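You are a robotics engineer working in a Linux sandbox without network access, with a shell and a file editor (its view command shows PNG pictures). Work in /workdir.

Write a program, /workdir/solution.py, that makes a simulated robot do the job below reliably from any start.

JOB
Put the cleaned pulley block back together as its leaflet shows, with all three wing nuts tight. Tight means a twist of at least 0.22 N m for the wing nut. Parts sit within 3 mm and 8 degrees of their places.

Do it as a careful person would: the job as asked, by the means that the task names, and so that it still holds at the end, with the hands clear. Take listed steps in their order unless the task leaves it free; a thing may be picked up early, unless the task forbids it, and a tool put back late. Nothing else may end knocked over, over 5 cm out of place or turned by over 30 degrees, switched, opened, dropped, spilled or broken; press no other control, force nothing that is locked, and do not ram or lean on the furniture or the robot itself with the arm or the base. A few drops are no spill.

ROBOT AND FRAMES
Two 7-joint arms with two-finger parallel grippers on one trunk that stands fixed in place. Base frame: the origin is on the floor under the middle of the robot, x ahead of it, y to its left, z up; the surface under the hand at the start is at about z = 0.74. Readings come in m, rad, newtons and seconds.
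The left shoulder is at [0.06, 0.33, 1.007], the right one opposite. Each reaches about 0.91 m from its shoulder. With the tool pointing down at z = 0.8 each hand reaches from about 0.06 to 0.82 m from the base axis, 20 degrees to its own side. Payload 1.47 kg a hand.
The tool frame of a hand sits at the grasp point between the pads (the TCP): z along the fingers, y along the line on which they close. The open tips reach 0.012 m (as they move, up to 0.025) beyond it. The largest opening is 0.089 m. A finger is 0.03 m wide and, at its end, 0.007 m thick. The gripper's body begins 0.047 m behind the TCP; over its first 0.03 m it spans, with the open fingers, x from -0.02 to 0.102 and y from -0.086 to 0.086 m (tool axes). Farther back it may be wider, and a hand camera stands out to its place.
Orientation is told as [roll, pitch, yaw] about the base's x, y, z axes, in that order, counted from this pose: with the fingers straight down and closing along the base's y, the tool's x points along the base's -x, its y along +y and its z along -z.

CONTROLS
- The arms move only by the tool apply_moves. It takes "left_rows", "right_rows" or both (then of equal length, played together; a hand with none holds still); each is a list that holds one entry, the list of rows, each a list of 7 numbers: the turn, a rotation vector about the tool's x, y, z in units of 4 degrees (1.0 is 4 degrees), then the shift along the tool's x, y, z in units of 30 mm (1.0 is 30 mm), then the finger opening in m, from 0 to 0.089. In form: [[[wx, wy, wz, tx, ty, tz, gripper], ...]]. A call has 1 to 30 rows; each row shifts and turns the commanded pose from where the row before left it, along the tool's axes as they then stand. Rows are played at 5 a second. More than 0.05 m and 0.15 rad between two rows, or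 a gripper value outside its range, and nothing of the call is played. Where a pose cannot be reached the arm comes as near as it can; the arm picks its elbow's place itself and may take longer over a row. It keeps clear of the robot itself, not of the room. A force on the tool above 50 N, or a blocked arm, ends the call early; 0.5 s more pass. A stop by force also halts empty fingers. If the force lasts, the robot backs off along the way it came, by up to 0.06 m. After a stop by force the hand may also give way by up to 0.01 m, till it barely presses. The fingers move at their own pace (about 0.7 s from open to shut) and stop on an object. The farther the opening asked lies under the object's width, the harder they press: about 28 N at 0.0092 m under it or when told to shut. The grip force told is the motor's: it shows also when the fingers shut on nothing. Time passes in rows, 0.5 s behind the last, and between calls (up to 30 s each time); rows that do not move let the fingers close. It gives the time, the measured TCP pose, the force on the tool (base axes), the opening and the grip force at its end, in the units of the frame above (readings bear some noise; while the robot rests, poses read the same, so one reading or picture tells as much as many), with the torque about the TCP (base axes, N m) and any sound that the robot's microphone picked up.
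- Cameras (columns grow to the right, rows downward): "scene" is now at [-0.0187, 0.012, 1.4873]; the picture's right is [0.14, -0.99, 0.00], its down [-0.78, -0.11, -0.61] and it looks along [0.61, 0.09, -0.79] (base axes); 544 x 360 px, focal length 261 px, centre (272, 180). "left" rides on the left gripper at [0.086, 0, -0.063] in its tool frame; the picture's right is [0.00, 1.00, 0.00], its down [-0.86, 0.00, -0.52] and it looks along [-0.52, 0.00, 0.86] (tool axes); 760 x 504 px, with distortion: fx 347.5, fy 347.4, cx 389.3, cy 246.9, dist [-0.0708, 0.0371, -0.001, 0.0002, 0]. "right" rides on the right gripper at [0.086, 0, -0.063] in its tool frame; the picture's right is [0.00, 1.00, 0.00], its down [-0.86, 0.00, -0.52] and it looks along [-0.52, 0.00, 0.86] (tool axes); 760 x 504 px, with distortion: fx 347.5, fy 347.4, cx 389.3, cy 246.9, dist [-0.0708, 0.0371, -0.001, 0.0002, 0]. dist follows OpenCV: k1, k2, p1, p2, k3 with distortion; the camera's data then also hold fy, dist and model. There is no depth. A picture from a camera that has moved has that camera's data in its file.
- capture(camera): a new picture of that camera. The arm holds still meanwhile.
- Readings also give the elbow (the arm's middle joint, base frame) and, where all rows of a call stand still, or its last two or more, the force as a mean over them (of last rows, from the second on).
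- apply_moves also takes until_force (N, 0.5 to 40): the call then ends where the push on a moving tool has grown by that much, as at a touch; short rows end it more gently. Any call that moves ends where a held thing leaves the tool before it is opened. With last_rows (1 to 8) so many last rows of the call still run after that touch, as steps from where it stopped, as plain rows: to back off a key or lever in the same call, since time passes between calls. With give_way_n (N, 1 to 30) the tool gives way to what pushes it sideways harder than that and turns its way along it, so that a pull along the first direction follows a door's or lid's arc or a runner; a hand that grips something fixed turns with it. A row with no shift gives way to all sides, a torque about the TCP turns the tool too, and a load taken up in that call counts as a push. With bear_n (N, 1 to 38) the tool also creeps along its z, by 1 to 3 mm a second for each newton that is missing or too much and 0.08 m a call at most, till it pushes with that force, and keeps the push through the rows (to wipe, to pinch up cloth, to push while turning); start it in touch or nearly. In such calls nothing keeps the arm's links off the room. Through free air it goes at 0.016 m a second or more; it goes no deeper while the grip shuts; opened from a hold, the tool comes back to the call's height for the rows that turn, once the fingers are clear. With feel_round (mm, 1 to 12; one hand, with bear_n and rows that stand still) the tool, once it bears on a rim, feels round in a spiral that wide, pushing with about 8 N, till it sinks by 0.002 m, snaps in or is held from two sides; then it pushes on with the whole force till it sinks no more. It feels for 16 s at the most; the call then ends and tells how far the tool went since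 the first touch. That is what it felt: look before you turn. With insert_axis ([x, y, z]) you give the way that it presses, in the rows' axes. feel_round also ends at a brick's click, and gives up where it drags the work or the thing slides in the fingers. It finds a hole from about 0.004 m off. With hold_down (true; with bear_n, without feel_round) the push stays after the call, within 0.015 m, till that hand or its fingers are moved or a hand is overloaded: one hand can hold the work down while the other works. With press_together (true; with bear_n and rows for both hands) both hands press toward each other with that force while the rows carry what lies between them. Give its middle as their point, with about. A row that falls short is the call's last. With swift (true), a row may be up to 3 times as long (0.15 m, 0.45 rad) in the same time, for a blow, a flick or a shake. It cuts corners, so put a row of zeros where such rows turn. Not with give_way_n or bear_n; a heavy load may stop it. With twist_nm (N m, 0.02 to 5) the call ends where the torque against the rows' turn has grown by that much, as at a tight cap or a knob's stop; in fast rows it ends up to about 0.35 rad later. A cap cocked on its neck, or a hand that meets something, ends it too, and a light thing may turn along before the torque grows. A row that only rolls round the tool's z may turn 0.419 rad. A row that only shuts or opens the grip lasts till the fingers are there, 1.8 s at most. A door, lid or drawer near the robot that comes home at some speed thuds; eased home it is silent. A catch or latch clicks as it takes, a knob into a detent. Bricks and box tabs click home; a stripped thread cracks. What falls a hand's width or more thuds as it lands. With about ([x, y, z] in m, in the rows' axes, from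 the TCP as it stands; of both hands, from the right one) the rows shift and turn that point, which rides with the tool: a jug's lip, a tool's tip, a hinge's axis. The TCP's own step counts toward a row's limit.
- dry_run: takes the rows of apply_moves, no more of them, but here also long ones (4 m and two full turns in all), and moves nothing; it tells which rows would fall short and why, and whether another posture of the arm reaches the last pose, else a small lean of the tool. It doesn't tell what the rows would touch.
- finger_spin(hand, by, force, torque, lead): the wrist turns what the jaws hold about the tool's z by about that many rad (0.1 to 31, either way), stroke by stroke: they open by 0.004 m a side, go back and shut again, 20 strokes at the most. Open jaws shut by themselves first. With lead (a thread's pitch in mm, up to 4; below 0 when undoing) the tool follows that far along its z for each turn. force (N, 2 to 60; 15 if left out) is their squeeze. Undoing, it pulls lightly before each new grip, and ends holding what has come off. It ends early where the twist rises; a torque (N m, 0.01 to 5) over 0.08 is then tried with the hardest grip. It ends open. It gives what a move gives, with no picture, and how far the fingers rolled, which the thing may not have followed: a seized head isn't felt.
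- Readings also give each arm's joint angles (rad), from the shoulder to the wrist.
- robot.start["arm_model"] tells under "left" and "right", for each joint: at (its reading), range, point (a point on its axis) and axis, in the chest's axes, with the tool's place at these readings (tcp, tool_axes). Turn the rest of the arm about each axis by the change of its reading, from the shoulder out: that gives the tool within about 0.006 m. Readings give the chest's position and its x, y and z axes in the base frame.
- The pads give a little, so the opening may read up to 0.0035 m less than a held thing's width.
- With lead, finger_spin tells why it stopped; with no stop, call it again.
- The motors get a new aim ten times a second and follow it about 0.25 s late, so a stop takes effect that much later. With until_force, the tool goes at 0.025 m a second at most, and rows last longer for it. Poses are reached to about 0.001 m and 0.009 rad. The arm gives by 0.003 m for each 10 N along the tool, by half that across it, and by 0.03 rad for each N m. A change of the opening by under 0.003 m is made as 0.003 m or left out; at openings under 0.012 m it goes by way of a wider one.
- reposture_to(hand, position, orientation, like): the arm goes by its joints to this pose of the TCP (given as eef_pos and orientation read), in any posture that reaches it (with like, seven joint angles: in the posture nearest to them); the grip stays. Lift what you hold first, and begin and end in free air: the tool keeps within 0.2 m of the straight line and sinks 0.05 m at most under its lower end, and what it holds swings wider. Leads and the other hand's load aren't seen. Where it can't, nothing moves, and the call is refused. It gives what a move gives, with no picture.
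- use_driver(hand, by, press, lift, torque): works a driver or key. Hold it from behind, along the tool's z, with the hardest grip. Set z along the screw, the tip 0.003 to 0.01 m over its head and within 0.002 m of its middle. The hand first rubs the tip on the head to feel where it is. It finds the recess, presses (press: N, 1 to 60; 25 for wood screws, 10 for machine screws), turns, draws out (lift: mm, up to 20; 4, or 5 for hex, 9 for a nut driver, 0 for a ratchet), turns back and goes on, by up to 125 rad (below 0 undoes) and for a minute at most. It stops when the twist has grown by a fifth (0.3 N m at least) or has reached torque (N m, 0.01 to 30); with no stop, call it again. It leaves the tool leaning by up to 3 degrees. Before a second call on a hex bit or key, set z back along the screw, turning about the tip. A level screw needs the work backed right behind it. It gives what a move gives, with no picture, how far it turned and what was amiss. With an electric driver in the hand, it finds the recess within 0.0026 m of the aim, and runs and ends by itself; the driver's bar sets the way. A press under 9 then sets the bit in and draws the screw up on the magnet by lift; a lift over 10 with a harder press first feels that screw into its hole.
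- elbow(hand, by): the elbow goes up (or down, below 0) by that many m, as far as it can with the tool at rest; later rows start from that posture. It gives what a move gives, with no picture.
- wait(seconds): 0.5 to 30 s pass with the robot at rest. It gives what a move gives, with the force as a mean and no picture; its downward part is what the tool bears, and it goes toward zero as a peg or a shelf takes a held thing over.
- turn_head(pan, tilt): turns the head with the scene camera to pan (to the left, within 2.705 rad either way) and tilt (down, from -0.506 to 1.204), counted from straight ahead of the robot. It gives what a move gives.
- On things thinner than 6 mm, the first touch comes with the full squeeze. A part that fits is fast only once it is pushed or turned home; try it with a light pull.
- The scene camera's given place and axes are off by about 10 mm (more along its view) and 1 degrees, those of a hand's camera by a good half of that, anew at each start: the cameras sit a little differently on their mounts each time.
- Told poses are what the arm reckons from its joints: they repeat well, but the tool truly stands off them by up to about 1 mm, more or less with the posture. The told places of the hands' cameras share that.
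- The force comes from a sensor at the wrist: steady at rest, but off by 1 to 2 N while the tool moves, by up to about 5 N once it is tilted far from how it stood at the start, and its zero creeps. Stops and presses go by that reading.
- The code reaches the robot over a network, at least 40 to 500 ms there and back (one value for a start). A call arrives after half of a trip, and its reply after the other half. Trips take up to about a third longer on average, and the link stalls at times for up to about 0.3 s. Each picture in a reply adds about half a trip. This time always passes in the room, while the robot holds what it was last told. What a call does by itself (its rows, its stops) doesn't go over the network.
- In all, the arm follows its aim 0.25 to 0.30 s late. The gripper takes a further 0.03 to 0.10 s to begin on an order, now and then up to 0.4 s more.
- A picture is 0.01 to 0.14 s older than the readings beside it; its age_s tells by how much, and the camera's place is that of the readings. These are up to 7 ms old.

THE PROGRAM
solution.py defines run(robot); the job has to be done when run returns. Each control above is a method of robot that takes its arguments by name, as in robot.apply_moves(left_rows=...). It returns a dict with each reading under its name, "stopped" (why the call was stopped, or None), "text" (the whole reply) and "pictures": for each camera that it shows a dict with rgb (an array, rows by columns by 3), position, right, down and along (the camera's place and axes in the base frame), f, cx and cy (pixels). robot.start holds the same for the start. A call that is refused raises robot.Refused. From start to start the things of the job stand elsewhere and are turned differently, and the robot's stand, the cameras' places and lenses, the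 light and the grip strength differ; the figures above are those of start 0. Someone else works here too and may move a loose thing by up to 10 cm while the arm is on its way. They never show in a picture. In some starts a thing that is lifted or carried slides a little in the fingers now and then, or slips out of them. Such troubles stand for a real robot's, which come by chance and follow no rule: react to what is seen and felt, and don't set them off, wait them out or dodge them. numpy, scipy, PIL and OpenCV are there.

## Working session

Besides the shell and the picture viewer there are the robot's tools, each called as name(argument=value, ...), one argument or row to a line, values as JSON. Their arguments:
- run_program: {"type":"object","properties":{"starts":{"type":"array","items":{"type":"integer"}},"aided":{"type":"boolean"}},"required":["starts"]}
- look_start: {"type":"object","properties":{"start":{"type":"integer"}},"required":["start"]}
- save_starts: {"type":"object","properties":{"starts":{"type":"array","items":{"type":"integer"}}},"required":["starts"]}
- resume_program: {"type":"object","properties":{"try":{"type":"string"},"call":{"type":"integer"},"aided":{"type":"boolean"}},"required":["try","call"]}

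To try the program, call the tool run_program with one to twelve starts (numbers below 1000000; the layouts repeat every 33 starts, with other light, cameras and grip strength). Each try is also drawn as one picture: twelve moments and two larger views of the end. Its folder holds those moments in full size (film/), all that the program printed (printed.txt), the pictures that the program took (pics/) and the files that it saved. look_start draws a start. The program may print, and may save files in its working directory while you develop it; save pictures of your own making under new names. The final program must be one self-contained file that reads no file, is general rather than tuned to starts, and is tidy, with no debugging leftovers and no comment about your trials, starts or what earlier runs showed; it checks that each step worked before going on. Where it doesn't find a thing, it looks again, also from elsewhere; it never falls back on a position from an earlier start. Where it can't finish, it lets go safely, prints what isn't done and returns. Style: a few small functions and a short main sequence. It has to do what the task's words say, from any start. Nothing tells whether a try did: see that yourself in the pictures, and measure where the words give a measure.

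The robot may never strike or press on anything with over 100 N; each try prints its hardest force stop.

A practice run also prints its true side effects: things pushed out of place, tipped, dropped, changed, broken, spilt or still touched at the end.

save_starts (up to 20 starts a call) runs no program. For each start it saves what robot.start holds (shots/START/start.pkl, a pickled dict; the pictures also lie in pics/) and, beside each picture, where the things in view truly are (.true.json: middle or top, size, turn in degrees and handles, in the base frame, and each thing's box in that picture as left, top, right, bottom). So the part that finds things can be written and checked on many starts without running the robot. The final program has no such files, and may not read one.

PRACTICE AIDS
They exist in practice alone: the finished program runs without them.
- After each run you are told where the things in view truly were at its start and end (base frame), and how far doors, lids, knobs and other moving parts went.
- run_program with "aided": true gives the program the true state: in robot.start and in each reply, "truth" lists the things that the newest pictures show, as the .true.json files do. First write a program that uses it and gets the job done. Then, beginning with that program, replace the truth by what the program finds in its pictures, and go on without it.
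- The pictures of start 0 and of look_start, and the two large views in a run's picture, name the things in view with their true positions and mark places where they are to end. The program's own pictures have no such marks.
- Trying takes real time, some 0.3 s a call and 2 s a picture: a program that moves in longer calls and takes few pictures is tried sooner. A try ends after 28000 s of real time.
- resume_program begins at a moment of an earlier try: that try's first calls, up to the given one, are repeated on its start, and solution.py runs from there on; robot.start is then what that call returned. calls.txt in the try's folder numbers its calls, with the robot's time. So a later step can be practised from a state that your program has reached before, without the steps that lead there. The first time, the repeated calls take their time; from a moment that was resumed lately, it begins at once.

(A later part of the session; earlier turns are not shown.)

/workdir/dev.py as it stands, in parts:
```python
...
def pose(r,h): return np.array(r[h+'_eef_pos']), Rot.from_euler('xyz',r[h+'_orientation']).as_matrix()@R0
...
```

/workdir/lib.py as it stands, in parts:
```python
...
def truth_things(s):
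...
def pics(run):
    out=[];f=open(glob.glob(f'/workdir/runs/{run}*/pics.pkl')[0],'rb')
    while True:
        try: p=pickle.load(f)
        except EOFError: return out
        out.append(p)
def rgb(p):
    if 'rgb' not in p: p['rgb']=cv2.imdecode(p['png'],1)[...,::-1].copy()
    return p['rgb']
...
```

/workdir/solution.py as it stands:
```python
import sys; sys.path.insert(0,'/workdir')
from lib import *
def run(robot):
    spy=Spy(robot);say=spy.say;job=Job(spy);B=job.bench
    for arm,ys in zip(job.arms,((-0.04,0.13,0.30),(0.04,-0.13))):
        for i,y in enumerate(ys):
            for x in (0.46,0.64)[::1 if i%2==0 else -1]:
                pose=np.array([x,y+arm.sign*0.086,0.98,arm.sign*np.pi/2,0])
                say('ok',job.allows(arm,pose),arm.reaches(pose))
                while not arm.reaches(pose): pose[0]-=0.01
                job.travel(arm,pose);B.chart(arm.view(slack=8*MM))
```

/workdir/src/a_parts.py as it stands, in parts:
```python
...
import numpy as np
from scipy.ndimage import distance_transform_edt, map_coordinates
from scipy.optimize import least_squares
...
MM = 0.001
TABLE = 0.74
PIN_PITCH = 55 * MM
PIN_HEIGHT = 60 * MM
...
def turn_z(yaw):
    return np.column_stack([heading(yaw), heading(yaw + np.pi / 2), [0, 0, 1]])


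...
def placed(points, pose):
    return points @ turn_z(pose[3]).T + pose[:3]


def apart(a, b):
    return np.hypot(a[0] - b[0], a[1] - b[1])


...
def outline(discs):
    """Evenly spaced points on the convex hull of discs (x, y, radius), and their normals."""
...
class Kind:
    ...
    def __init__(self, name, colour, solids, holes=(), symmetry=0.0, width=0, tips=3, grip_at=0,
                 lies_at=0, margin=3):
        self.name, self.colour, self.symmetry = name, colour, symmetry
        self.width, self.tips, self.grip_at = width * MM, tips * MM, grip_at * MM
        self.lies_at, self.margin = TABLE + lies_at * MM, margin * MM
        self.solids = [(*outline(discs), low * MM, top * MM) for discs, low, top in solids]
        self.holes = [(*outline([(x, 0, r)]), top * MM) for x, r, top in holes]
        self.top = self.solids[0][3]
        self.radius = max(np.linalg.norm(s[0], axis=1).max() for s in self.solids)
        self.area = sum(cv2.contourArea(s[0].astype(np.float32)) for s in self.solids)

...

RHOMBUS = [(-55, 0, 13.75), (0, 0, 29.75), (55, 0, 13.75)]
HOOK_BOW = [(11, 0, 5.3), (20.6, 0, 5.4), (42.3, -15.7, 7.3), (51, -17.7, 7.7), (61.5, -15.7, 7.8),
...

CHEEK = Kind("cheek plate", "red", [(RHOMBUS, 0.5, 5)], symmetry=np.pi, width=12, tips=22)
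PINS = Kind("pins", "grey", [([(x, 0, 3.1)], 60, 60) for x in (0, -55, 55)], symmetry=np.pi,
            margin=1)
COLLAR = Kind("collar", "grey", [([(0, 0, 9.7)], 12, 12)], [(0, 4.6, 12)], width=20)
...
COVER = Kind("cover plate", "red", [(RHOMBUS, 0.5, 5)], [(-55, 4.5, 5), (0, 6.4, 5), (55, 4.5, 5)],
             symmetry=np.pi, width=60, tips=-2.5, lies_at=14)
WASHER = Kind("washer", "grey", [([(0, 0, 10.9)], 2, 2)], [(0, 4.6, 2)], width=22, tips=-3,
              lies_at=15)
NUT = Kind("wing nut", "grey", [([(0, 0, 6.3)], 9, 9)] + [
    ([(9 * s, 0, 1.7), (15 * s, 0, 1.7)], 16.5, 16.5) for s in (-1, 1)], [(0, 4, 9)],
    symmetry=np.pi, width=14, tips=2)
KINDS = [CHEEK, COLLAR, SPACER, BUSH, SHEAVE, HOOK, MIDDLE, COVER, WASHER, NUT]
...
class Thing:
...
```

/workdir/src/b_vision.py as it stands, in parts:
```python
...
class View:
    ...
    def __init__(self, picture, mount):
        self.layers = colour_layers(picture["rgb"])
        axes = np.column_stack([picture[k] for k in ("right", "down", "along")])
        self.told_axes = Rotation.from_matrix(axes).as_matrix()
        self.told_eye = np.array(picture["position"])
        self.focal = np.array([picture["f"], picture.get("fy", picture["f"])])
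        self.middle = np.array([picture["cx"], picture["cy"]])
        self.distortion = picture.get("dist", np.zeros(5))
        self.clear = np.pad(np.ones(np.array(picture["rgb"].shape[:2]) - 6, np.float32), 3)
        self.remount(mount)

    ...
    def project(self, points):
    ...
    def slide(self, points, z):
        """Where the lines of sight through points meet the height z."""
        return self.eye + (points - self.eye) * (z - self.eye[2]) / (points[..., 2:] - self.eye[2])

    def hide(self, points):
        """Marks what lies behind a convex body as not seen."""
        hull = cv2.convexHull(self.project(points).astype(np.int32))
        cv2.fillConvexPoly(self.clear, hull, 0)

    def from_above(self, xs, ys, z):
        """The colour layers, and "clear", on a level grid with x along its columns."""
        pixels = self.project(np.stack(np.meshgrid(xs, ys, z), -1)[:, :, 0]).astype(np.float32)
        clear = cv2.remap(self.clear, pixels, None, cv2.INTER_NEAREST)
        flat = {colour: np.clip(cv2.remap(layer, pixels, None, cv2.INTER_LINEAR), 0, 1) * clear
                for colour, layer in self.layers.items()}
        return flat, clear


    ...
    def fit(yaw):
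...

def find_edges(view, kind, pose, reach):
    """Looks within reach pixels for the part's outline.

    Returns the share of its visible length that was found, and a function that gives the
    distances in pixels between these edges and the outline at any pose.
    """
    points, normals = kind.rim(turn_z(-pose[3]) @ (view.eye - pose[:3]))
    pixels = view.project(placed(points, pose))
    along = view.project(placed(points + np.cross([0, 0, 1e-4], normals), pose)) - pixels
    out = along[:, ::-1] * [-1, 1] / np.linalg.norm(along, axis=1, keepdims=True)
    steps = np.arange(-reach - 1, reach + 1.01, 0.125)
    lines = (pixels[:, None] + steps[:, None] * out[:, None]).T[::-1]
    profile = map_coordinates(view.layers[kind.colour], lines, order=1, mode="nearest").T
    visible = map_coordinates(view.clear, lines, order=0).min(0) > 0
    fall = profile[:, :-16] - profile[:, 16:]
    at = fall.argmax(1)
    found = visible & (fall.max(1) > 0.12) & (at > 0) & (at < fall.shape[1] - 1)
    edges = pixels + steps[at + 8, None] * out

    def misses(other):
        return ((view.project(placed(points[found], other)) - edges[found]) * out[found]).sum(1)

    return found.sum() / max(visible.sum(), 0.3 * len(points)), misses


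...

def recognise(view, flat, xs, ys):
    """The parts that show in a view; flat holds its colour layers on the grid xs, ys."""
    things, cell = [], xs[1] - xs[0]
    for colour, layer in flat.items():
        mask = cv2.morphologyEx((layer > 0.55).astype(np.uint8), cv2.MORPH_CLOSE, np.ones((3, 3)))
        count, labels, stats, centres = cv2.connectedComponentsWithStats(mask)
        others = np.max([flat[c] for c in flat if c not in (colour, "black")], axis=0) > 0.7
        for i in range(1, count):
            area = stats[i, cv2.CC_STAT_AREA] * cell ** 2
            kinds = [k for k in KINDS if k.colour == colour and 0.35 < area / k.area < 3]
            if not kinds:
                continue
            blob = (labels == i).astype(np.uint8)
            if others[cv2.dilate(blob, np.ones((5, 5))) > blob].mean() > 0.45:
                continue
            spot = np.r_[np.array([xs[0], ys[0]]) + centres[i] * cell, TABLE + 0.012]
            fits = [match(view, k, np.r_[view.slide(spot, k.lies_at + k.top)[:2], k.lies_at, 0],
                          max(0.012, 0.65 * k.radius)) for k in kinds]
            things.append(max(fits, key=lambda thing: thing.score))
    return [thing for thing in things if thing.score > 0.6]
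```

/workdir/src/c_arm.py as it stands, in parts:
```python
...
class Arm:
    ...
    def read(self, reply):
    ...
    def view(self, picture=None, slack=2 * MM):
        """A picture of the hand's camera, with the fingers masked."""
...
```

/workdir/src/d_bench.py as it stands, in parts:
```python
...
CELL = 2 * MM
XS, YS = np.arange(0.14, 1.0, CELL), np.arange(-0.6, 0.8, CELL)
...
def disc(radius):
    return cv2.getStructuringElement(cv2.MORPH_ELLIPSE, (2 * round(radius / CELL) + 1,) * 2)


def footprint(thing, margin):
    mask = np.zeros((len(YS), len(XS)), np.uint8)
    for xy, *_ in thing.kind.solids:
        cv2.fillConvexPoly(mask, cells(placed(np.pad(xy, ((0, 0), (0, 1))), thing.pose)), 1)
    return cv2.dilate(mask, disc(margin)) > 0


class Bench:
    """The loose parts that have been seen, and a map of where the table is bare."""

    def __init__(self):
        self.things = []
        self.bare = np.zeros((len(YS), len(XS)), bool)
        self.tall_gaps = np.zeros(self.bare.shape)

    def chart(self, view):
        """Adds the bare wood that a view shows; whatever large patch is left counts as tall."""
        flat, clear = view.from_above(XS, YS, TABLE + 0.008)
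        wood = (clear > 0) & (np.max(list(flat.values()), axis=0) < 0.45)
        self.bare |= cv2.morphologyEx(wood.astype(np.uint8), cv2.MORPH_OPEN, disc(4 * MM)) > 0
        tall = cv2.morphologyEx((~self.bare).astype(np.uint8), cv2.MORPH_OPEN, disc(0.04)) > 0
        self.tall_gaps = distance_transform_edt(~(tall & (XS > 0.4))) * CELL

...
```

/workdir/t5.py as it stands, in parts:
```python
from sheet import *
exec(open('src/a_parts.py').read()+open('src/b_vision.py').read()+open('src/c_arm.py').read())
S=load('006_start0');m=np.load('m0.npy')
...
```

run_program(
  starts=[0,4,9,22,29,31,13,11],
)

```text
start 0: the program ran to its end; ended at 48 s after 22 calls; force stops 0; side effects: none; picture: runs/011_start0/film.png
truly, at the start (base frame, m): red pinned cheek plate middle [0.574, -0.028, 0.77], turned -172.0 degrees; grooved sheave middle [0.493, 0.456, 0.748], turned -153.0 degrees; brass bush middle [0.572, 0.35, 0.749], turned -41.0 degrees; tall black spacer middle [0.343, 0.203, 0.749], turned -127.0 degrees; short silver collar middle [0.891, -0.135, 0.746], turned 176.0 degrees; grooved sheave middle [0.474, 0.067, 0.748], turned 86.0 degrees; brass bush middle [0.584, 0.25, 0.749], turned -171.0 degrees; tall black spacer middle [0.551, 0.115, 0.749], turned -68.0 degrees; short silver collar middle [0.408, -0.012, 0.746], turned -39.0 degrees; yellow hook middle [0.604, 0.15, 0.748], turned 93.0 degrees; grey middle plate middle [0.576, -0.183, 0.756], turned -93.0 degrees; red cover plate middle [0.667, -0.174, 0.756], turned -93.0 degrees; wide washer middle [0.696, 0.172, 0.756], turned -85.0 degrees; wide washer middle [0.7, 0.118, 0.756], turned -85.0 degrees; wide washer middle [0.705, 0.063, 0.756], turned -85.0 degrees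; wing nut middle [0.484, 0.167, 0.749], turned 167.0 degrees
truly, at the end (base frame, m): red pinned cheek plate middle [0.574, -0.028, 0.77], turned -172.0 degrees; grooved sheave middle [0.493, 0.456, 0.748], turned -153.0 degrees; brass bush middle [0.572, 0.35, 0.749], turned -41.0 degrees; tall black spacer middle [0.343, 0.203, 0.749], turned -127.0 degrees; grooved sheave middle [0.474, 0.067, 0.748], turned 86.0 degrees; brass bush middle [0.584, 0.25, 0.749], turned -171.0 degrees; short silver collar middle [0.408, -0.012, 0.746], turned -39.0 degrees; yellow hook middle [0.604, 0.15, 0.748], turned 93.0 degrees; grey middle plate middle [0.576, -0.183, 0.756], turned -93.0 degrees; red cover plate middle [0.667, -0.174, 0.756], turned -93.0 degrees; wing nut middle [0.483, -0.226, 0.749], turned -19.0 degrees; wing nut middle [0.337, -0.209, 0.749], turned -40.0 degrees; rusty size seventeen socket middle [0.515, -0.37, 0.754], turned -90.0 degrees; batten rest middle [0.622, -0.172, 0.747], turned -93.0 degrees; rusty size nineteen socket middle [0.58, -0.37, 0.755], turned -90.0 degrees; rusty size twenty-four socket middle [0.515, -0.435, 0.758], turned -90.0 degrees

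start 4: the program ran to its end; ended at 52 s after 22 calls; force stops 0; side effects: none; picture: runs/011_start4/film.png
truly, at the start (base frame, m): red pinned cheek plate middle [0.659, 0.122, 0.77], turned 82.0 degrees; grooved sheave middle [0.486, 0.238, 0.748], turned -81.0 degrees; brass bush middle [0.668, -0.067, 0.749], turned -88.0 degrees; tall black spacer middle [0.73, 0.216, 0.749], turned 161.0 degrees; short silver collar middle [0.442, -0.105, 0.746], turned -141.0 degrees; grooved sheave middle [0.494, 0.343, 0.748], turned -170.0 degrees; brass bush middle [0.707, 0.271, 0.749], turned 23.0 degrees; tall black spacer middle [0.557, -0.019, 0.749], turned -116.0 degrees; short silver collar middle [0.684, -0.109, 0.746], turned -145.0 degrees; yellow hook middle [0.648, 0.413, 0.748], turned -78.0 degrees; grey middle plate middle [0.694, -0.28, 0.756], turned -93.0 degrees; red cover plate middle [0.784, -0.273, 0.756], turned -93.0 degrees; wide washer middle [0.742, 0.107, 0.756], turned -75.0 degrees; wide washer middle [0.757, 0.054, 0.756], turned -75.0 degrees; wide washer middle [0.772, 0.001, 0.756], turned -75.0 degrees; wing nut middle [0.596, -0.131, 0.749], turned -163.0 degrees
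truly, at the end (base frame, m): red pinned cheek plate middle [0.659, 0.122, 0.77], turned 82.0 degrees; grooved sheave middle [0.486, 0.238, 0.748], turned -81.0 degrees; brass bush middle [0.668, -0.067, 0.749], turned -88.0 degrees; short silver collar middle [0.442, -0.105, 0.746], turned -141.0 degrees; grooved sheave middle [0.494, 0.343, 0.748], turned -170.0 degrees; brass bush middle [0.707, 0.271, 0.749], turned 23.0 degrees; tall black spacer middle [0.557, -0.019, 0.749], turned -116.0 degrees; short silver collar middle [0.684, -0.109, 0.746], turned -145.0 degrees; yellow hook middle [0.648, 0.413, 0.748], turned -78.0 degrees; grey middle plate middle [0.694, -0.28, 0.756], turned -93.0 degrees; red cover plate middle [0.784, -0.273, 0.756], turned -93.0 degrees; wing nut middle [0.596, -0.131, 0.749], turned -163.0 degrees; wing nut middle [0.535, -0.145, 0.749], turned -138.0 degrees; rusty size seventeen socket middle [0.565, -0.42, 0.754], turned -90.0 degrees; rusty size nineteen socket middle [0.63, -0.42, 0.755], turned -90.0 degrees; red banana plug middle [0.402, 0.658, 0.747], turned 176.0 degrees

start 9: the program ran to its end; ended at 57 s after 23 calls; force stops 0; side effects: none; picture: runs/011_start9/film.png
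truly, at the start (base frame, m): red pinned cheek plate middle [0.581, 0.186, 0.77], turned 79.0 degrees; grooved sheave middle [0.667, 0.502, 0.748], turned 113.0 degrees; brass bush middle [0.475, 0.238, 0.749], turned -151.0 degrees; tall black spacer middle [0.513, 0.401, 0.749], turned 14.0 degrees; short silver collar middle [0.505, 0.348, 0.746], turned -165.0 degrees; grooved sheave middle [0.616, 0.414, 0.748], turned -90.0 degrees; brass bush middle [0.736, 0.385, 0.749], turned 150.0 degrees; tall black spacer middle [0.412, 0.053, 0.749], turned 20.0 degrees; short silver collar middle [0.556, -0.092, 0.746], turned -101.0 degrees; yellow hook middle [0.727, 0.294, 0.748], turned 82.0 degrees; grey middle plate middle [0.734, -0.121, 0.756], turned -102.0 degrees; red cover plate middle [0.825, -0.128, 0.756], turned -102.0 degrees; wide washer middle [0.673, 0.163, 0.756], turned -83.0 degrees; wide washer middle [0.679, 0.108, 0.756], turned -83.0 degrees; wide washer middle [0.685, 0.054, 0.756], turned -83.0 degrees; wing nut middle [0.648, -0.063, 0.749], turned -114.0 degrees
truly, at the end (base frame, m): red pinned cheek plate middle [0.581, 0.186, 0.77], turned 79.0 degrees; grooved sheave middle [0.667, 0.502, 0.748], turned 113.0 degrees; brass bush middle [0.475, 0.238, 0.749], turned -151.0 degrees; tall black spacer middle [0.513, 0.401, 0.749], turned 14.0 degrees; short silver collar middle [0.505, 0.348, 0.746], turned -165.0 degrees; grooved sheave middle [0.616, 0.414, 0.748], turned -90.0 degrees; brass bush middle [0.736, 0.385, 0.749], turned 150.0 degrees; short silver collar middle [0.556, -0.092, 0.746], turned -101.0 degrees; yellow hook middle [0.727, 0.294, 0.748], turned 82.0 degrees; grey middle plate middle [0.734, -0.121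, 0.756], turned -102.0 degrees; red cover plate middle [0.825, -0.128, 0.756], turned -102.0 degrees; wing nut middle [0.563, -0.178, 0.749], turned -121.0 degrees; rusty size seventeen socket middle [0.515, -0.32, 0.754], turned -90.0 degrees; rusty size nineteen socket middle [0.58, -0.32, 0.755], turned -90.0 degrees; rusty size twenty-four socket middle [0.515, -0.385, 0.758], turned -90.0 degrees; rusty size twelve socket middle [0.58, -0.385, 0.752], turned -90.0 degrees

start 22: the program ran to its end; ended at 41 s after 22 calls; force stops 0; side effects: none; picture: runs/011_start22/film.png
truly, at the start (base frame, m): red pinned cheek plate middle [0.6, 0.207, 0.77], turned -93.0 degrees; grooved sheave middle [0.675, 0.505, 0.748], turned 53.0 degrees; brass bush middle [0.406, 0.219, 0.749], turned -173.0 degrees; tall black spacer middle [0.509, 0.121, 0.749], turned 141.0 degrees; short silver collar middle [0.444, 0.04, 0.746], turned 82.0 degrees; grooved sheave middle [0.639, 0.048, 0.748], turned -125.0 degrees; brass bush middle [0.795, 0.134, 0.749], turned -155.0 degrees; tall black spacer middle [0.722, -0.033, 0.749], turned -47.0 degrees; short silver collar middle [0.55, 0.063, 0.746], turned 30.0 degrees; yellow hook middle [0.629, 0.395, 0.748], turned -130.0 degrees; grey middle plate middle [0.746, -0.164, 0.756], turned -82.0 degrees; red cover plate middle [0.834, -0.139, 0.756], turned -82.0 degrees; wide washer middle [0.735, 0.19, 0.756], turned -90.0 degrees; wide washer middle [0.735, 0.135, 0.756], turned -90.0 degrees; wide washer middle [0.735, 0.08, 0.756], turned -90.0 degrees; wing nut middle [0.672, 0.251, 0.749], turned 48.0 degrees
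truly, at the end (base frame, m): red pinned cheek plate middle [0.6, 0.207, 0.77], turned -93.0 degrees; grooved sheave middle [0.675, 0.505, 0.748], turned 53.0 degrees; grooved sheave middle [0.639, 0.048, 0.748], turned -125.0 degrees; yellow hook middle [0.629, 0.395, 0.748], turned -130.0 degrees; grey middle plate middle [0.746, -0.164, 0.756], turned -82.0 degrees; red cover plate middle [0.834, -0.139, 0.756], turned -82.0 degrees; wing nut middle [0.672, 0.251, 0.749], turned 48.0 degrees; wing nut middle [0.654, -0.125, 0.749], turned 68.0 degrees; rusty size seventeen socket middle [0.565, -0.32, 0.754], turned -90.0 degrees; rusty size twenty-four socket middle [0.565, -0.385, 0.758], turned -90.0 degrees; rusty size nineteen socket middle [0.63, -0.32, 0.755], turned -90.0 degrees; rusty size twelve socket middle [0.63, -0.385, 0.752], turned -90.0 degrees; rusty size fourteen socket middle [0.565, -0.45, 0.753], turned -90.0 degrees; rusty size twenty-two socket middle [0.63, -0.45, 0.756], turned -90.0 degrees; short black collar middle [0.71, -0.405, 0.747], turned -90.0 degrees; batten rest middle [0.789, -0.145, 0.747], turned -82.0 degrees

start 29: the program ran to its end; ended at 44 s after 22 calls; force stops 0; side effects: none; picture: runs/011_start29/film.png
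truly, at the start (base frame, m): red pinned cheek plate middle [0.356, 0.26, 0.77], turned 95.0 degrees; grooved sheave middle [0.646, 0.229, 0.748], turned -140.0 degrees; brass bush middle [0.566, 0.319, 0.749], turned -57.0 degrees; tall black spacer middle [0.715, 0.501, 0.749], turned -177.0 degrees; short silver collar middle [0.862, -0.083, 0.746], turned -14.0 degrees; grooved sheave middle [0.674, 0.409, 0.748], turned -18.0 degrees; brass bush middle [0.754, 0.044, 0.749], turned -104.0 degrees; tall black spacer middle [0.637, 0.081, 0.749], turned 103.0 degrees; short silver collar middle [0.601, -0.177, 0.746], turned -61.0 degrees; yellow hook middle [0.524, 0.573, 0.748], turned 99.0 degrees; grey middle plate middle [0.705, -0.079, 0.756], turned -90.0 degrees; red cover plate middle [0.795, -0.067, 0.756], turned -90.0 degrees; wide washer middle [0.732, 0.266, 0.756], turned -84.0 degrees; wide washer middle [0.738, 0.211, 0.756], turned -84.0 degrees; wide washer middle [0.744, 0.157, 0.756], turned -84.0 degrees; wing nut middle [0.491, 0.185, 0.749], turned 5.0 degrees
truly, at the end (base frame, m): red pinned cheek plate middle [0.356, 0.26, 0.77], turned 95.0 degrees; grooved sheave middle [0.646, 0.229, 0.748], turned -140.0 degrees; brass bush middle [0.566, 0.319, 0.749], turned -57.0 degrees; tall black spacer middle [0.715, 0.501, 0.749], turned -177.0 degrees; grooved sheave middle [0.674, 0.409, 0.748], turned -18.0 degrees; short silver collar middle [0.601, -0.177, 0.746], turned -61.0 degrees; yellow hook middle [0.524, 0.573, 0.748], turned 99.0 degrees; grey middle plate middle [0.705, -0.079, 0.756], turned -90.0 degrees; red cover plate middle [0.795, -0.067, 0.756], turned -90.0 degrees; wide washer middle [0.732, 0.266, 0.756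], turned -84.0 degrees; wing nut middle [0.643, -0.122, 0.749], turned -85.0 degrees; rusty size seventeen socket middle [0.565, -0.27, 0.754], turned -90.0 degrees; rusty size twenty-four socket middle [0.565, -0.335, 0.758], turned -90.0 degrees; rusty size nineteen socket middle [0.63, -0.27, 0.755], turned -90.0 degrees; rusty size twelve socket middle [0.63, -0.335, 0.752], turned -90.0 degrees; rusty size fourteen socket middle [0.565, -0.4, 0.753], turned -90.0 degrees

start 31: the program ran to its end; ended at 47 s after 22 calls; force stops 0; side effects: none; picture: runs/011_start31/film.png
truly, at the start (base frame, m): red pinned cheek plate middle [0.572, 0.122, 0.77], turned -95.0 degrees; grooved sheave middle [0.584, 0.339, 0.748], turned -38.0 degrees; brass bush middle [0.661, 0.408, 0.749], turned -171.0 degrees; tall black spacer middle [0.636, 0.161, 0.749], turned -51.0 degrees; short silver collar middle [0.576, -0.042, 0.746], turned 86.0 degrees; grooved sheave middle [0.468, 0.174, 0.748], turned -143.0 degrees; brass bush middle [0.605, 0.24, 0.749], turned 77.0 degrees; tall black spacer middle [0.664, 0.472, 0.749], turned -111.0 degrees; short silver collar middle [0.885, -0.078, 0.746], turned 57.0 degrees; yellow hook middle [0.437, 0.314, 0.748], turned 80.0 degrees; grey middle plate middle [0.674, -0.147, 0.756], turned -93.0 degrees; red cover plate middle [0.765, -0.14, 0.756], turned -93.0 degrees; wide washer middle [0.681, 0.206, 0.756], turned -83.0 degrees; wide washer middle [0.687, 0.152, 0.756], turned -83.0 degrees; wide washer middle [0.694, 0.097, 0.756], turned -83.0 degrees; wing nut middle [0.459, 0.036, 0.749], turned 116.0 degrees
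truly, at the end (base frame, m): red pinned cheek plate middle [0.572, 0.122, 0.77], turned -95.0 degrees; grooved sheave middle [0.584, 0.339, 0.748], turned -38.0 degrees; brass bush middle [0.661, 0.408, 0.749], turned -171.0 degrees; grooved sheave middle [0.468, 0.174, 0.748], turned -143.0 degrees; tall black spacer middle [0.664, 0.472, 0.749], turned -111.0 degrees; yellow hook middle [0.437, 0.314, 0.748], turned 80.0 degrees; grey middle plate middle [0.674, -0.147, 0.756], turned -93.0 degrees; red cover plate middle [0.765, -0.14, 0.756], turned -93.0 degrees; rusty size seventeen socket middle [0.515, -0.32, 0.754], turned -90.0 degrees; rusty size nineteen socket middle [0.58, -0.32, 0.755], turned -90.0 degrees; rusty size twenty-four socket middle [0.515, -0.385, 0.758], turned -90.0 degrees; rusty size twelve socket middle [0.58, -0.385, 0.752], turned -90.0 degrees; rusty size fourteen socket middle [0.515, -0.45, 0.753], turned -90.0 degrees; rusty size twenty-two socket middle [0.58, -0.45, 0.756], turned -90.0 degrees; batten rest middle [0.72, -0.137, 0.747], turned -93.0 degrees; short black collar middle [0.66, -0.405, 0.747], turned -90.0 degrees

start 13: the program ran to its end; ended at 46 s after 22 calls; force stops 0; side effects: none; picture: runs/011_start13/film.png
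truly, at the start (base frame, m): red pinned cheek plate middle [0.439, 0.006, 0.77], turned 1.0 degrees; grooved sheave middle [0.472, 0.295, 0.748], turned -48.0 degrees; brass bush middle [0.647, 0.213, 0.749], turned -158.0 degrees; tall black spacer middle [0.545, 0.013, 0.749], turned -48.0 degrees; short silver collar middle [0.587, -0.074, 0.746], turned -73.0 degrees; grooved sheave middle [0.561, 0.172, 0.748], turned 41.0 degrees; brass bush middle [0.666, 0.154, 0.749], turned -94.0 degrees; tall black spacer middle [0.717, 0.29, 0.749], turned 134.0 degrees; short silver collar middle [0.668, -0.049, 0.746], turned 171.0 degrees; yellow hook middle [0.763, -0.102, 0.748], turned 5.0 degrees; grey middle plate middle [0.679, -0.26, 0.756], turned -90.0 degrees; red cover plate middle [0.769, -0.248, 0.756], turned -90.0 degrees; wide washer middle [0.737, 0.124, 0.756], turned -95.0 degrees; wide washer middle [0.732, 0.069, 0.756], turned -95.0 degrees; wide washer middle [0.726, 0.014, 0.756], turned -95.0 degrees; wing nut middle [0.634, 0.082, 0.749], turned -152.0 degrees
truly, at the end (base frame, m): red pinned cheek plate middle [0.439, 0.006, 0.77], turned 1.0 degrees; grooved sheave middle [0.472, 0.295, 0.748], turned -48.0 degrees; grooved sheave middle [0.561, 0.172, 0.748], turned 41.0 degrees; tall black spacer middle [0.717, 0.29, 0.749], turned 134.0 degrees; yellow hook middle [0.763, -0.102, 0.748], turned 5.0 degrees; grey middle plate middle [0.679, -0.26, 0.756], turned -90.0 degrees; red cover plate middle [0.769, -0.248, 0.756], turned -90.0 degrees; wing nut middle [0.558, -0.131, 0.749], turned 101.0 degrees; rusty size seventeen socket middle [0.565, -0.42, 0.754], turned -90.0 degrees; rusty size nineteen socket middle [0.63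, -0.42, 0.755], turned -90.0 degrees; red banana plug middle [0.402, 0.658, 0.747], turned 176.0 degrees; batten rest middle [0.724, -0.248, 0.747], turned -90.0 degrees; red banana plug middle [0.435, 0.666, 0.747], turned 176.0 degrees; black banana plug middle [0.369, 0.661, 0.747], turned 176.0 degrees; red banana plug middle [0.336, 0.656, 0.747], turned 176.0 degrees; rusty size twenty-four socket middle [0.565, -0.485, 0.758], turned -90.0 degrees

start 11: the program ran to its end; ended at 56 s after 23 calls; force stops 0; side effects: none; picture: runs/011_start11/film.png
truly, at the start (base frame, m): red pinned cheek plate middle [0.621, 0.411, 0.77], turned -85.0 degrees; grooved sheave middle [0.707, 0.537, 0.748], turned 68.0 degrees; brass bush middle [0.754, 0.374, 0.749], turned -109.0 degrees; tall black spacer middle [0.617, 0.532, 0.749], turned 105.0 degrees; short silver collar middle [0.649, 0.106, 0.746], turned 60.0 degrees; grooved sheave middle [0.498, 0.475, 0.748], turned -66.0 degrees; brass bush middle [0.697, 0.401, 0.749], turned -155.0 degrees; tall black spacer middle [0.649, 0.184, 0.749], turned -98.0 degrees; short silver collar middle [0.569, 0.104, 0.746], turned -63.0 degrees; yellow hook middle [0.461, 0.371, 0.748], turned -155.0 degrees; grey middle plate middle [0.641, -0.117, 0.756], turned -76.0 degrees; red cover plate middle [0.725, -0.082, 0.756], turned -76.0 degrees; wide washer middle [0.739, 0.243, 0.756], turned -107.0 degrees; wide washer middle [0.707, 0.138, 0.756], turned -107.0 degrees; wing nut middle [0.542, -0.01, 0.749], turned -123.0 degrees; wing nut middle [0.498, 0.142, 0.749], turned 146.0 degrees
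truly, at the end (base frame, m): red pinned cheek plate middle [0.621, 0.411, 0.77], turned -85.0 degrees; grooved sheave middle [0.707, 0.537, 0.748], turned 68.0 degrees; brass bush middle [0.754, 0.374, 0.749], turned -109.0 degrees; tall black spacer middle [0.617, 0.532, 0.749], turned 105.0 degrees; grooved sheave middle [0.498, 0.475, 0.748], turned -66.0 degrees; brass bush middle [0.697, 0.401, 0.749], turned -155.0 degrees; yellow hook middle [0.461, 0.371, 0.748], turned -155.0 degrees; grey middle plate middle [0.641, -0.117, 0.756], turned -76.0 degrees; red cover plate middle [0.725, -0.082, 0.756], turned -76.0 degrees; rusty size seventeen socket middle [0.565, -0.27, 0.754], turned -90.0 degrees; rusty size twenty-four socket middle [0.565, -0.335, 0.758], turned -90.0 degrees; rusty size nineteen socket middle [0.63, -0.27, 0.755], turned -90.0 degrees; rusty size twelve socket middle [0.63, -0.335, 0.752], turned -90.0 degrees; rusty size fourteen socket middle [0.565, -0.4, 0.753], turned -90.0 degrees; rusty size twenty-two socket middle [0.63, -0.4, 0.756], turned -90.0 degrees; batten rest middle [0.681, -0.094, 0.747], turned -76.0 degrees
```

```bash
cd /workdir; ls runs; grep -c 'ok False' runs/01[1-8]*/log.txt; tail -qn1 runs/01[1-8]*/calls.txt | cut -c1-100; stat -c '%y %n' runs/01[1-8]*/solution.py runs/01[1-8]*/film.png
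```

```text
003_start4
004_start0
005_start0
006_start0
007_start0
008_start0
009_start0
010_start0
011_start0
011_start11
011_start13
011_start22
011_start29
011_start31
011_start4
011_start9
runs/011_start0/log.txt:0
runs/011_start11/log.txt:0
runs/011_start13/log.txt:0
runs/011_start22/log.txt:0
runs/011_start29/log.txt:0
runs/011_start31/log.txt:0
runs/011_start4/log.txt:0
runs/011_start9/log.txt:0
22 47.4 s capture
23 55.2 s capture
22 45.6 s capture
22 41.3 s capture
22 43.9 s capture
22 46.6 s capture
22 51.5 s capture
23 57.0 s capture
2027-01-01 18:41:22.272915442 +0000 runs/011_start0/solution.py
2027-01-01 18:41:38.781573068 +0000 runs/011_start11/solution.py
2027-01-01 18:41:40.221979622 +0000 runs/011_start13/solution.py
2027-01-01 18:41:39.950038659 +0000 runs/011_start22/solution.py
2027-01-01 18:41:22.139413200 +0000 runs/011_start29/solution.py
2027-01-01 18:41:22.385855526 +0000 runs/011_start31/solution.py
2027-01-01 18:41:22.058291685 +0000 runs/011_start4/solution.py
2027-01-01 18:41:40.415258081 +0000 runs/011_start9/solution.py
1970-01-01 00:00:00.000000000 +0000 runs/011_start0/film.png
1970-01-01 00:00:00.000000000 +0000 runs/011_start11/film.png
1970-01-01 00:00:00.000000000 +0000 runs/011_start13/film.png
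1970-01-01 00:00:00.000000000 +0000 runs/011_start22/film.png
1970-01-01 00:00:00.000000000 +0000 runs/011_start29/film.png
1970-01-01 00:00:00.000000000 +0000 runs/011_start31/film.png
1970-01-01 00:00:00.000000000 +0000 runs/011_start4/film.png
1970-01-01 00:00:00.000000000 +0000 runs/011_start9/film.png
```

```bash
cd /workdir && python3 - <<'EOF'
s=open('src/b_vision.py').read()
a=s.index('    def from_above');b=s.index('def find_edges')
s=s[:a]+'''    def sample(self, points, *names):
        """The named layers where a grid of points shows."""
        pixels = self.project(points).astype(np.float32)
        return [cv2.remap(self.layers[name], pixels, None, cv2.INTER_LINEAR) for name in names]


def level_grid(xs, ys, z):
    return np.stack(np.meshgrid(xs, ys, z), -1)[:, :, 0]


def match(view, kind, pose, reach, turn=np.pi):
    """The pose within reach and turn at which the picture's edges run most like the part's."""
    cell = np.clip(kind.radius / 40, 0.6 * MM, 2 * MM) if kind is not PINS else 0.5 * MM
    steps, half, top = int(reach / cell), int((kind.radius + 0.03) / cell), pose[2] + kind.top
    span = np.arange(-half - steps, half + steps + 1) * cell
    layer, clear = view.sample(level_grid(pose[0] + span, pose[1] + span, top), kind.colour, "clear")
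    slope = np.stack(np.gradient(cv2.GaussianBlur(layer, (0, 0), 0.8))[::-1])
    slope *= (cv2.erode(clear, np.ones((3, 3))) > 0.99) / np.hypot(np.hypot(*slope), 0.07)
    windows = sliding_window_view(slope, (2 * steps + 1,) * 2, axis=(1, 2))
    step = 1.5 * cell / kind.radius
    count = int(min(turn, kind.symmetry / 2) / step + 0.5)
    fits = []
    for yaw in pose[3] + step * np.arange(-count, count + 1):
        points, normals = kind.rim(turn_z(-yaw) @ (view.eye - pose[:3]))
        points = view.slide(placed(points, np.r_[pose[:3], yaw]), top)[:, :2] - pose[:2]
        column, row = (np.round(points / cell).astype(int) + half).clip(0, 2 * half).T
        inward = (-turn_z(yaw) @ normals.T)[:2].astype(np.float32) / len(points)
        _, score, _, at = cv2.minMaxLoc(np.tensordot(inward, windows[:, row, column]))
        fits.append(Thing(kind, np.r_[pose[:2] + (np.array(at) - steps) * cell, pose[2], yaw], score))
    return max(fits, key=lambda thing: thing.score)


'''+s[b:]
s=s.replace("        self.clear = np.pad(","        self.layers[\"clear\"] = np.pad(").replace("cv2.fillConvexPoly(self.clear,",'cv2.fillConvexPoly(self.layers["clear"],').replace("map_coordinates(view.clear,",'map_coordinates(view.layers["clear"],')
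a=s.index('def recognise')
s=s[:a]+'''def strongest(view, colour, point, radius):
    span = np.linspace(-radius, radius, 9)
    return view.sample(level_grid(point[0] + span, point[1] + span, point[2]), colour)[0].max()


def plausible(view, thing):
    """Tells apart the kinds that have much the same outline."""
    if thing.kind in (CHEEK, COVER):
        tips = placed(np.array([(x, 0, PIN_HEIGHT) for x in (-PIN_PITCH, 0, PIN_PITCH)]), thing.pose)
        pinned = min(strongest(view, "grey", tip, 7 * MM) for tip in tips) > 0.8
        return pinned == (thing.kind is CHEEK)
    if thing.kind in (COLLAR, WASHER):
        deep = strongest(view, "black", thing.pose[:3] + [0, 0, thing.kind.top], 2 * MM) > 0.45
        return deep == (thing.kind is COLLAR)
    return True
'''
open('src/b_vision.py','w').write(s)
s=open('src/a_parts.py').read()
s=s.replace("from scipy.ndimage","from numpy.lib.stride_tricks import sliding_window_view\nfrom scipy.ndimage")
s=s.replace("lies_at=0, margin=3):","lies_at=0):").replace("self.lies_at, self.margin = TABLE + lies_at * MM, margin * MM","self.lies_at = TABLE + lies_at * MM").replace(""", symmetry=np.pi,
            margin=1)""",", symmetry=np.pi)")
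a=s.index("        self.solids = [");b=s.index("RHOMBUS =")
s=s[:a]+'''        self.outlines = [outline(discs) for discs, _, _ in solids]
        self.top = solids[0][2] * MM
        self.radius = max(np.linalg.norm(xy, axis=1).max() for xy, _ in self.outlines)
        self.area = sum(cv2.contourArea(xy.astype(np.float32)) for xy, _ in self.outlines)
        edges = []
        for (xy, normals), (_, low, top) in zip(self.outlines, solids):
            outside = [(xy @ n.T - (p * n).sum(1)).max(1) > 0.2 * MM
                       for p, n in self.outlines if p is not xy]
            edge = np.c_[xy, normals, np.tile([low * MM, top * MM], (len(xy), 1))]
            edges.append(edge[np.all(outside + [np.ones(len(xy))], axis=0)])
        for x, radius, top in holes:
            xy, normals = outline([(x, 0, radius)])
            edges.append(np.c_[xy, -normals, np.full(xy.shape, top * MM)])
        self.edges = np.vstack(edges)

    def rim(self, eye):
        """The points of the outline that show from eye (in the part's axes), and their normals."""
        xy, normals, heights = np.hsplit(self.edges, 3)
        facing = ((eye[:2] - xy) * normals).sum(1) > 0
        return np.c_[xy, np.where(facing, *heights.T)], np.pad(normals, ((0, 0), (0, 1)))


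'''+s[b:]
open('src/a_parts.py','w').write(s)
s=open('src/d_bench.py').read()
s=s.replace("for xy, *_ in thing.kind.solids:","for xy, _ in thing.kind.outlines:")
s=s.replace('''        flat, clear = view.from_above(XS, YS, TABLE + 0.008)
        wood = (clear > 0) & (np.max(list(flat.values()), axis=0) < 0.45)
''','''        clear, *colours = view.sample(GRID, "clear", *COLOURS)
        wood = (clear > 0.99) & (np.max(colours, axis=0) < 0.45)
''')
s=s.replace("BODY =",'GRID = level_grid(XS, YS, TABLE + 0.01)\nCOLOURS = ("red", "yellow", "grey", "black")\nBODY =')
s=s.replace('''class Bench:''','''def recognise(view):
    """The parts that show well in a view."""
    clear, *layers = view.sample(GRID, "clear", *COLOURS)
    steep = np.linalg.norm(GRID[..., :2] - view.eye[:2], axis=2) < 1.25 * (view.eye[2] - TABLE)
    masks, things = (np.array(layers) > 0.55) & (clear > 0.99), []
    for colour, mask in zip(COLOURS, masks.astype(np.uint8)):
        mask = cv2.morphologyEx(mask, cv2.MORPH_CLOSE, np.ones((3, 3)))
        count, labels, stats, centres = cv2.connectedComponentsWithStats(mask)
        for i in range(1, count):
            column, row = np.round(centres[i]).astype(int)
            area = stats[i, cv2.CC_STAT_AREA] * CELL ** 2
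            kinds = [k for k in KINDS if k.colour == colour and 0.4 < area / k.area < 3]
            if not kinds or not steep[row, column]:
                continue
            blob = (labels == i).astype(np.uint8)
            around = cv2.dilate(blob, disc(6 * MM)) > cv2.dilate(blob, disc(2 * MM))
            if masks[:3].any(0)[around].mean() > 0.45 or clear[around].mean() < 0.8:
                continue
            fits = [match(view, k, np.r_[view.slide(GRID[row, column], k.lies_at + k.top)[:2],
                                         k.lies_at, 0], max(0.008, 0.6 * k.radius)) for k in kinds]
            fits = [fit for fit in fits if fit.score > 0.3 and plausible(view, fit)]
            things += sorted(fits, key=lambda thing: thing.score)[-1:]
    return things


class Bench:''')
open('src/d_bench.py','w').write(s)
EOF
cat >> lib.py <<'EOF'
class Fake:
    def __init__(s,start): s.start=start
def mkview(p,mount=np.zeros(6),slack=8*MM):
    rgb(p);a=Arm(Fake(p['read']),p['hand']);a.mount=mount;return a.view(p,slack)
EOF
cat > t7.py <<'EOF'
from lib import *
import collections
st=collections.defaultdict(list);tt=[]
for s in (0,4,9,22,29,31,13,11):
    T=truth_things(s);seen=collections.Counter()
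    for i,p in enumerate(pics(f'011_start{s}/')):
        v=mkview(p);t0=time.time();th=recognise(v);tt.append(time.time()-t0)
        for t in th:
            q=min(T,key=lambda q:apart(q.pose,t.pose));d=apart(q.pose,t.pose)
            if d<0.02 and q.kind is t.kind: st[t.kind.name].append(t.score);seen[q]=max(seen[q],t.score)
            elif t.kind is NUT and d>0.025 and t.pose[1]>-0.3: st['nut?'].append(t.score)
            else: print(s,i,'WRONG',t.kind.name,t.pose[:2],round(t.score,2),q.kind.name if d<0.02 else '-')
    print(s,'weak',[(q.kind.name,q.pose[:2],round(seen[q],2)) for q in T if seen[q]<0.55])
for k,v in st.items(): print(k,len(v),np.percentile(v,[0,10,50,90]))
print(np.mean(tt))
EOF
python3 t7.py
```

```text
Traceback (most recent call last):
  File "/workdir/t7.py", line 6, in <module>
    for i,p in enumerate(pics(f'011_start{s}/')):
                         ~~~~^^^^^^^^^^^^^^^^^^
  File "/workdir/lib.py", line 36, in pics
    out=[];f=open(glob.glob(f'/workdir/runs/{run}*/pics.pkl')[0],'rb')
                  ~~~~~~~~~~~~~~~~~~~~~~~~~~~~~~~~~~~~~~~~~~~^^^
IndexError: list index out of range
```

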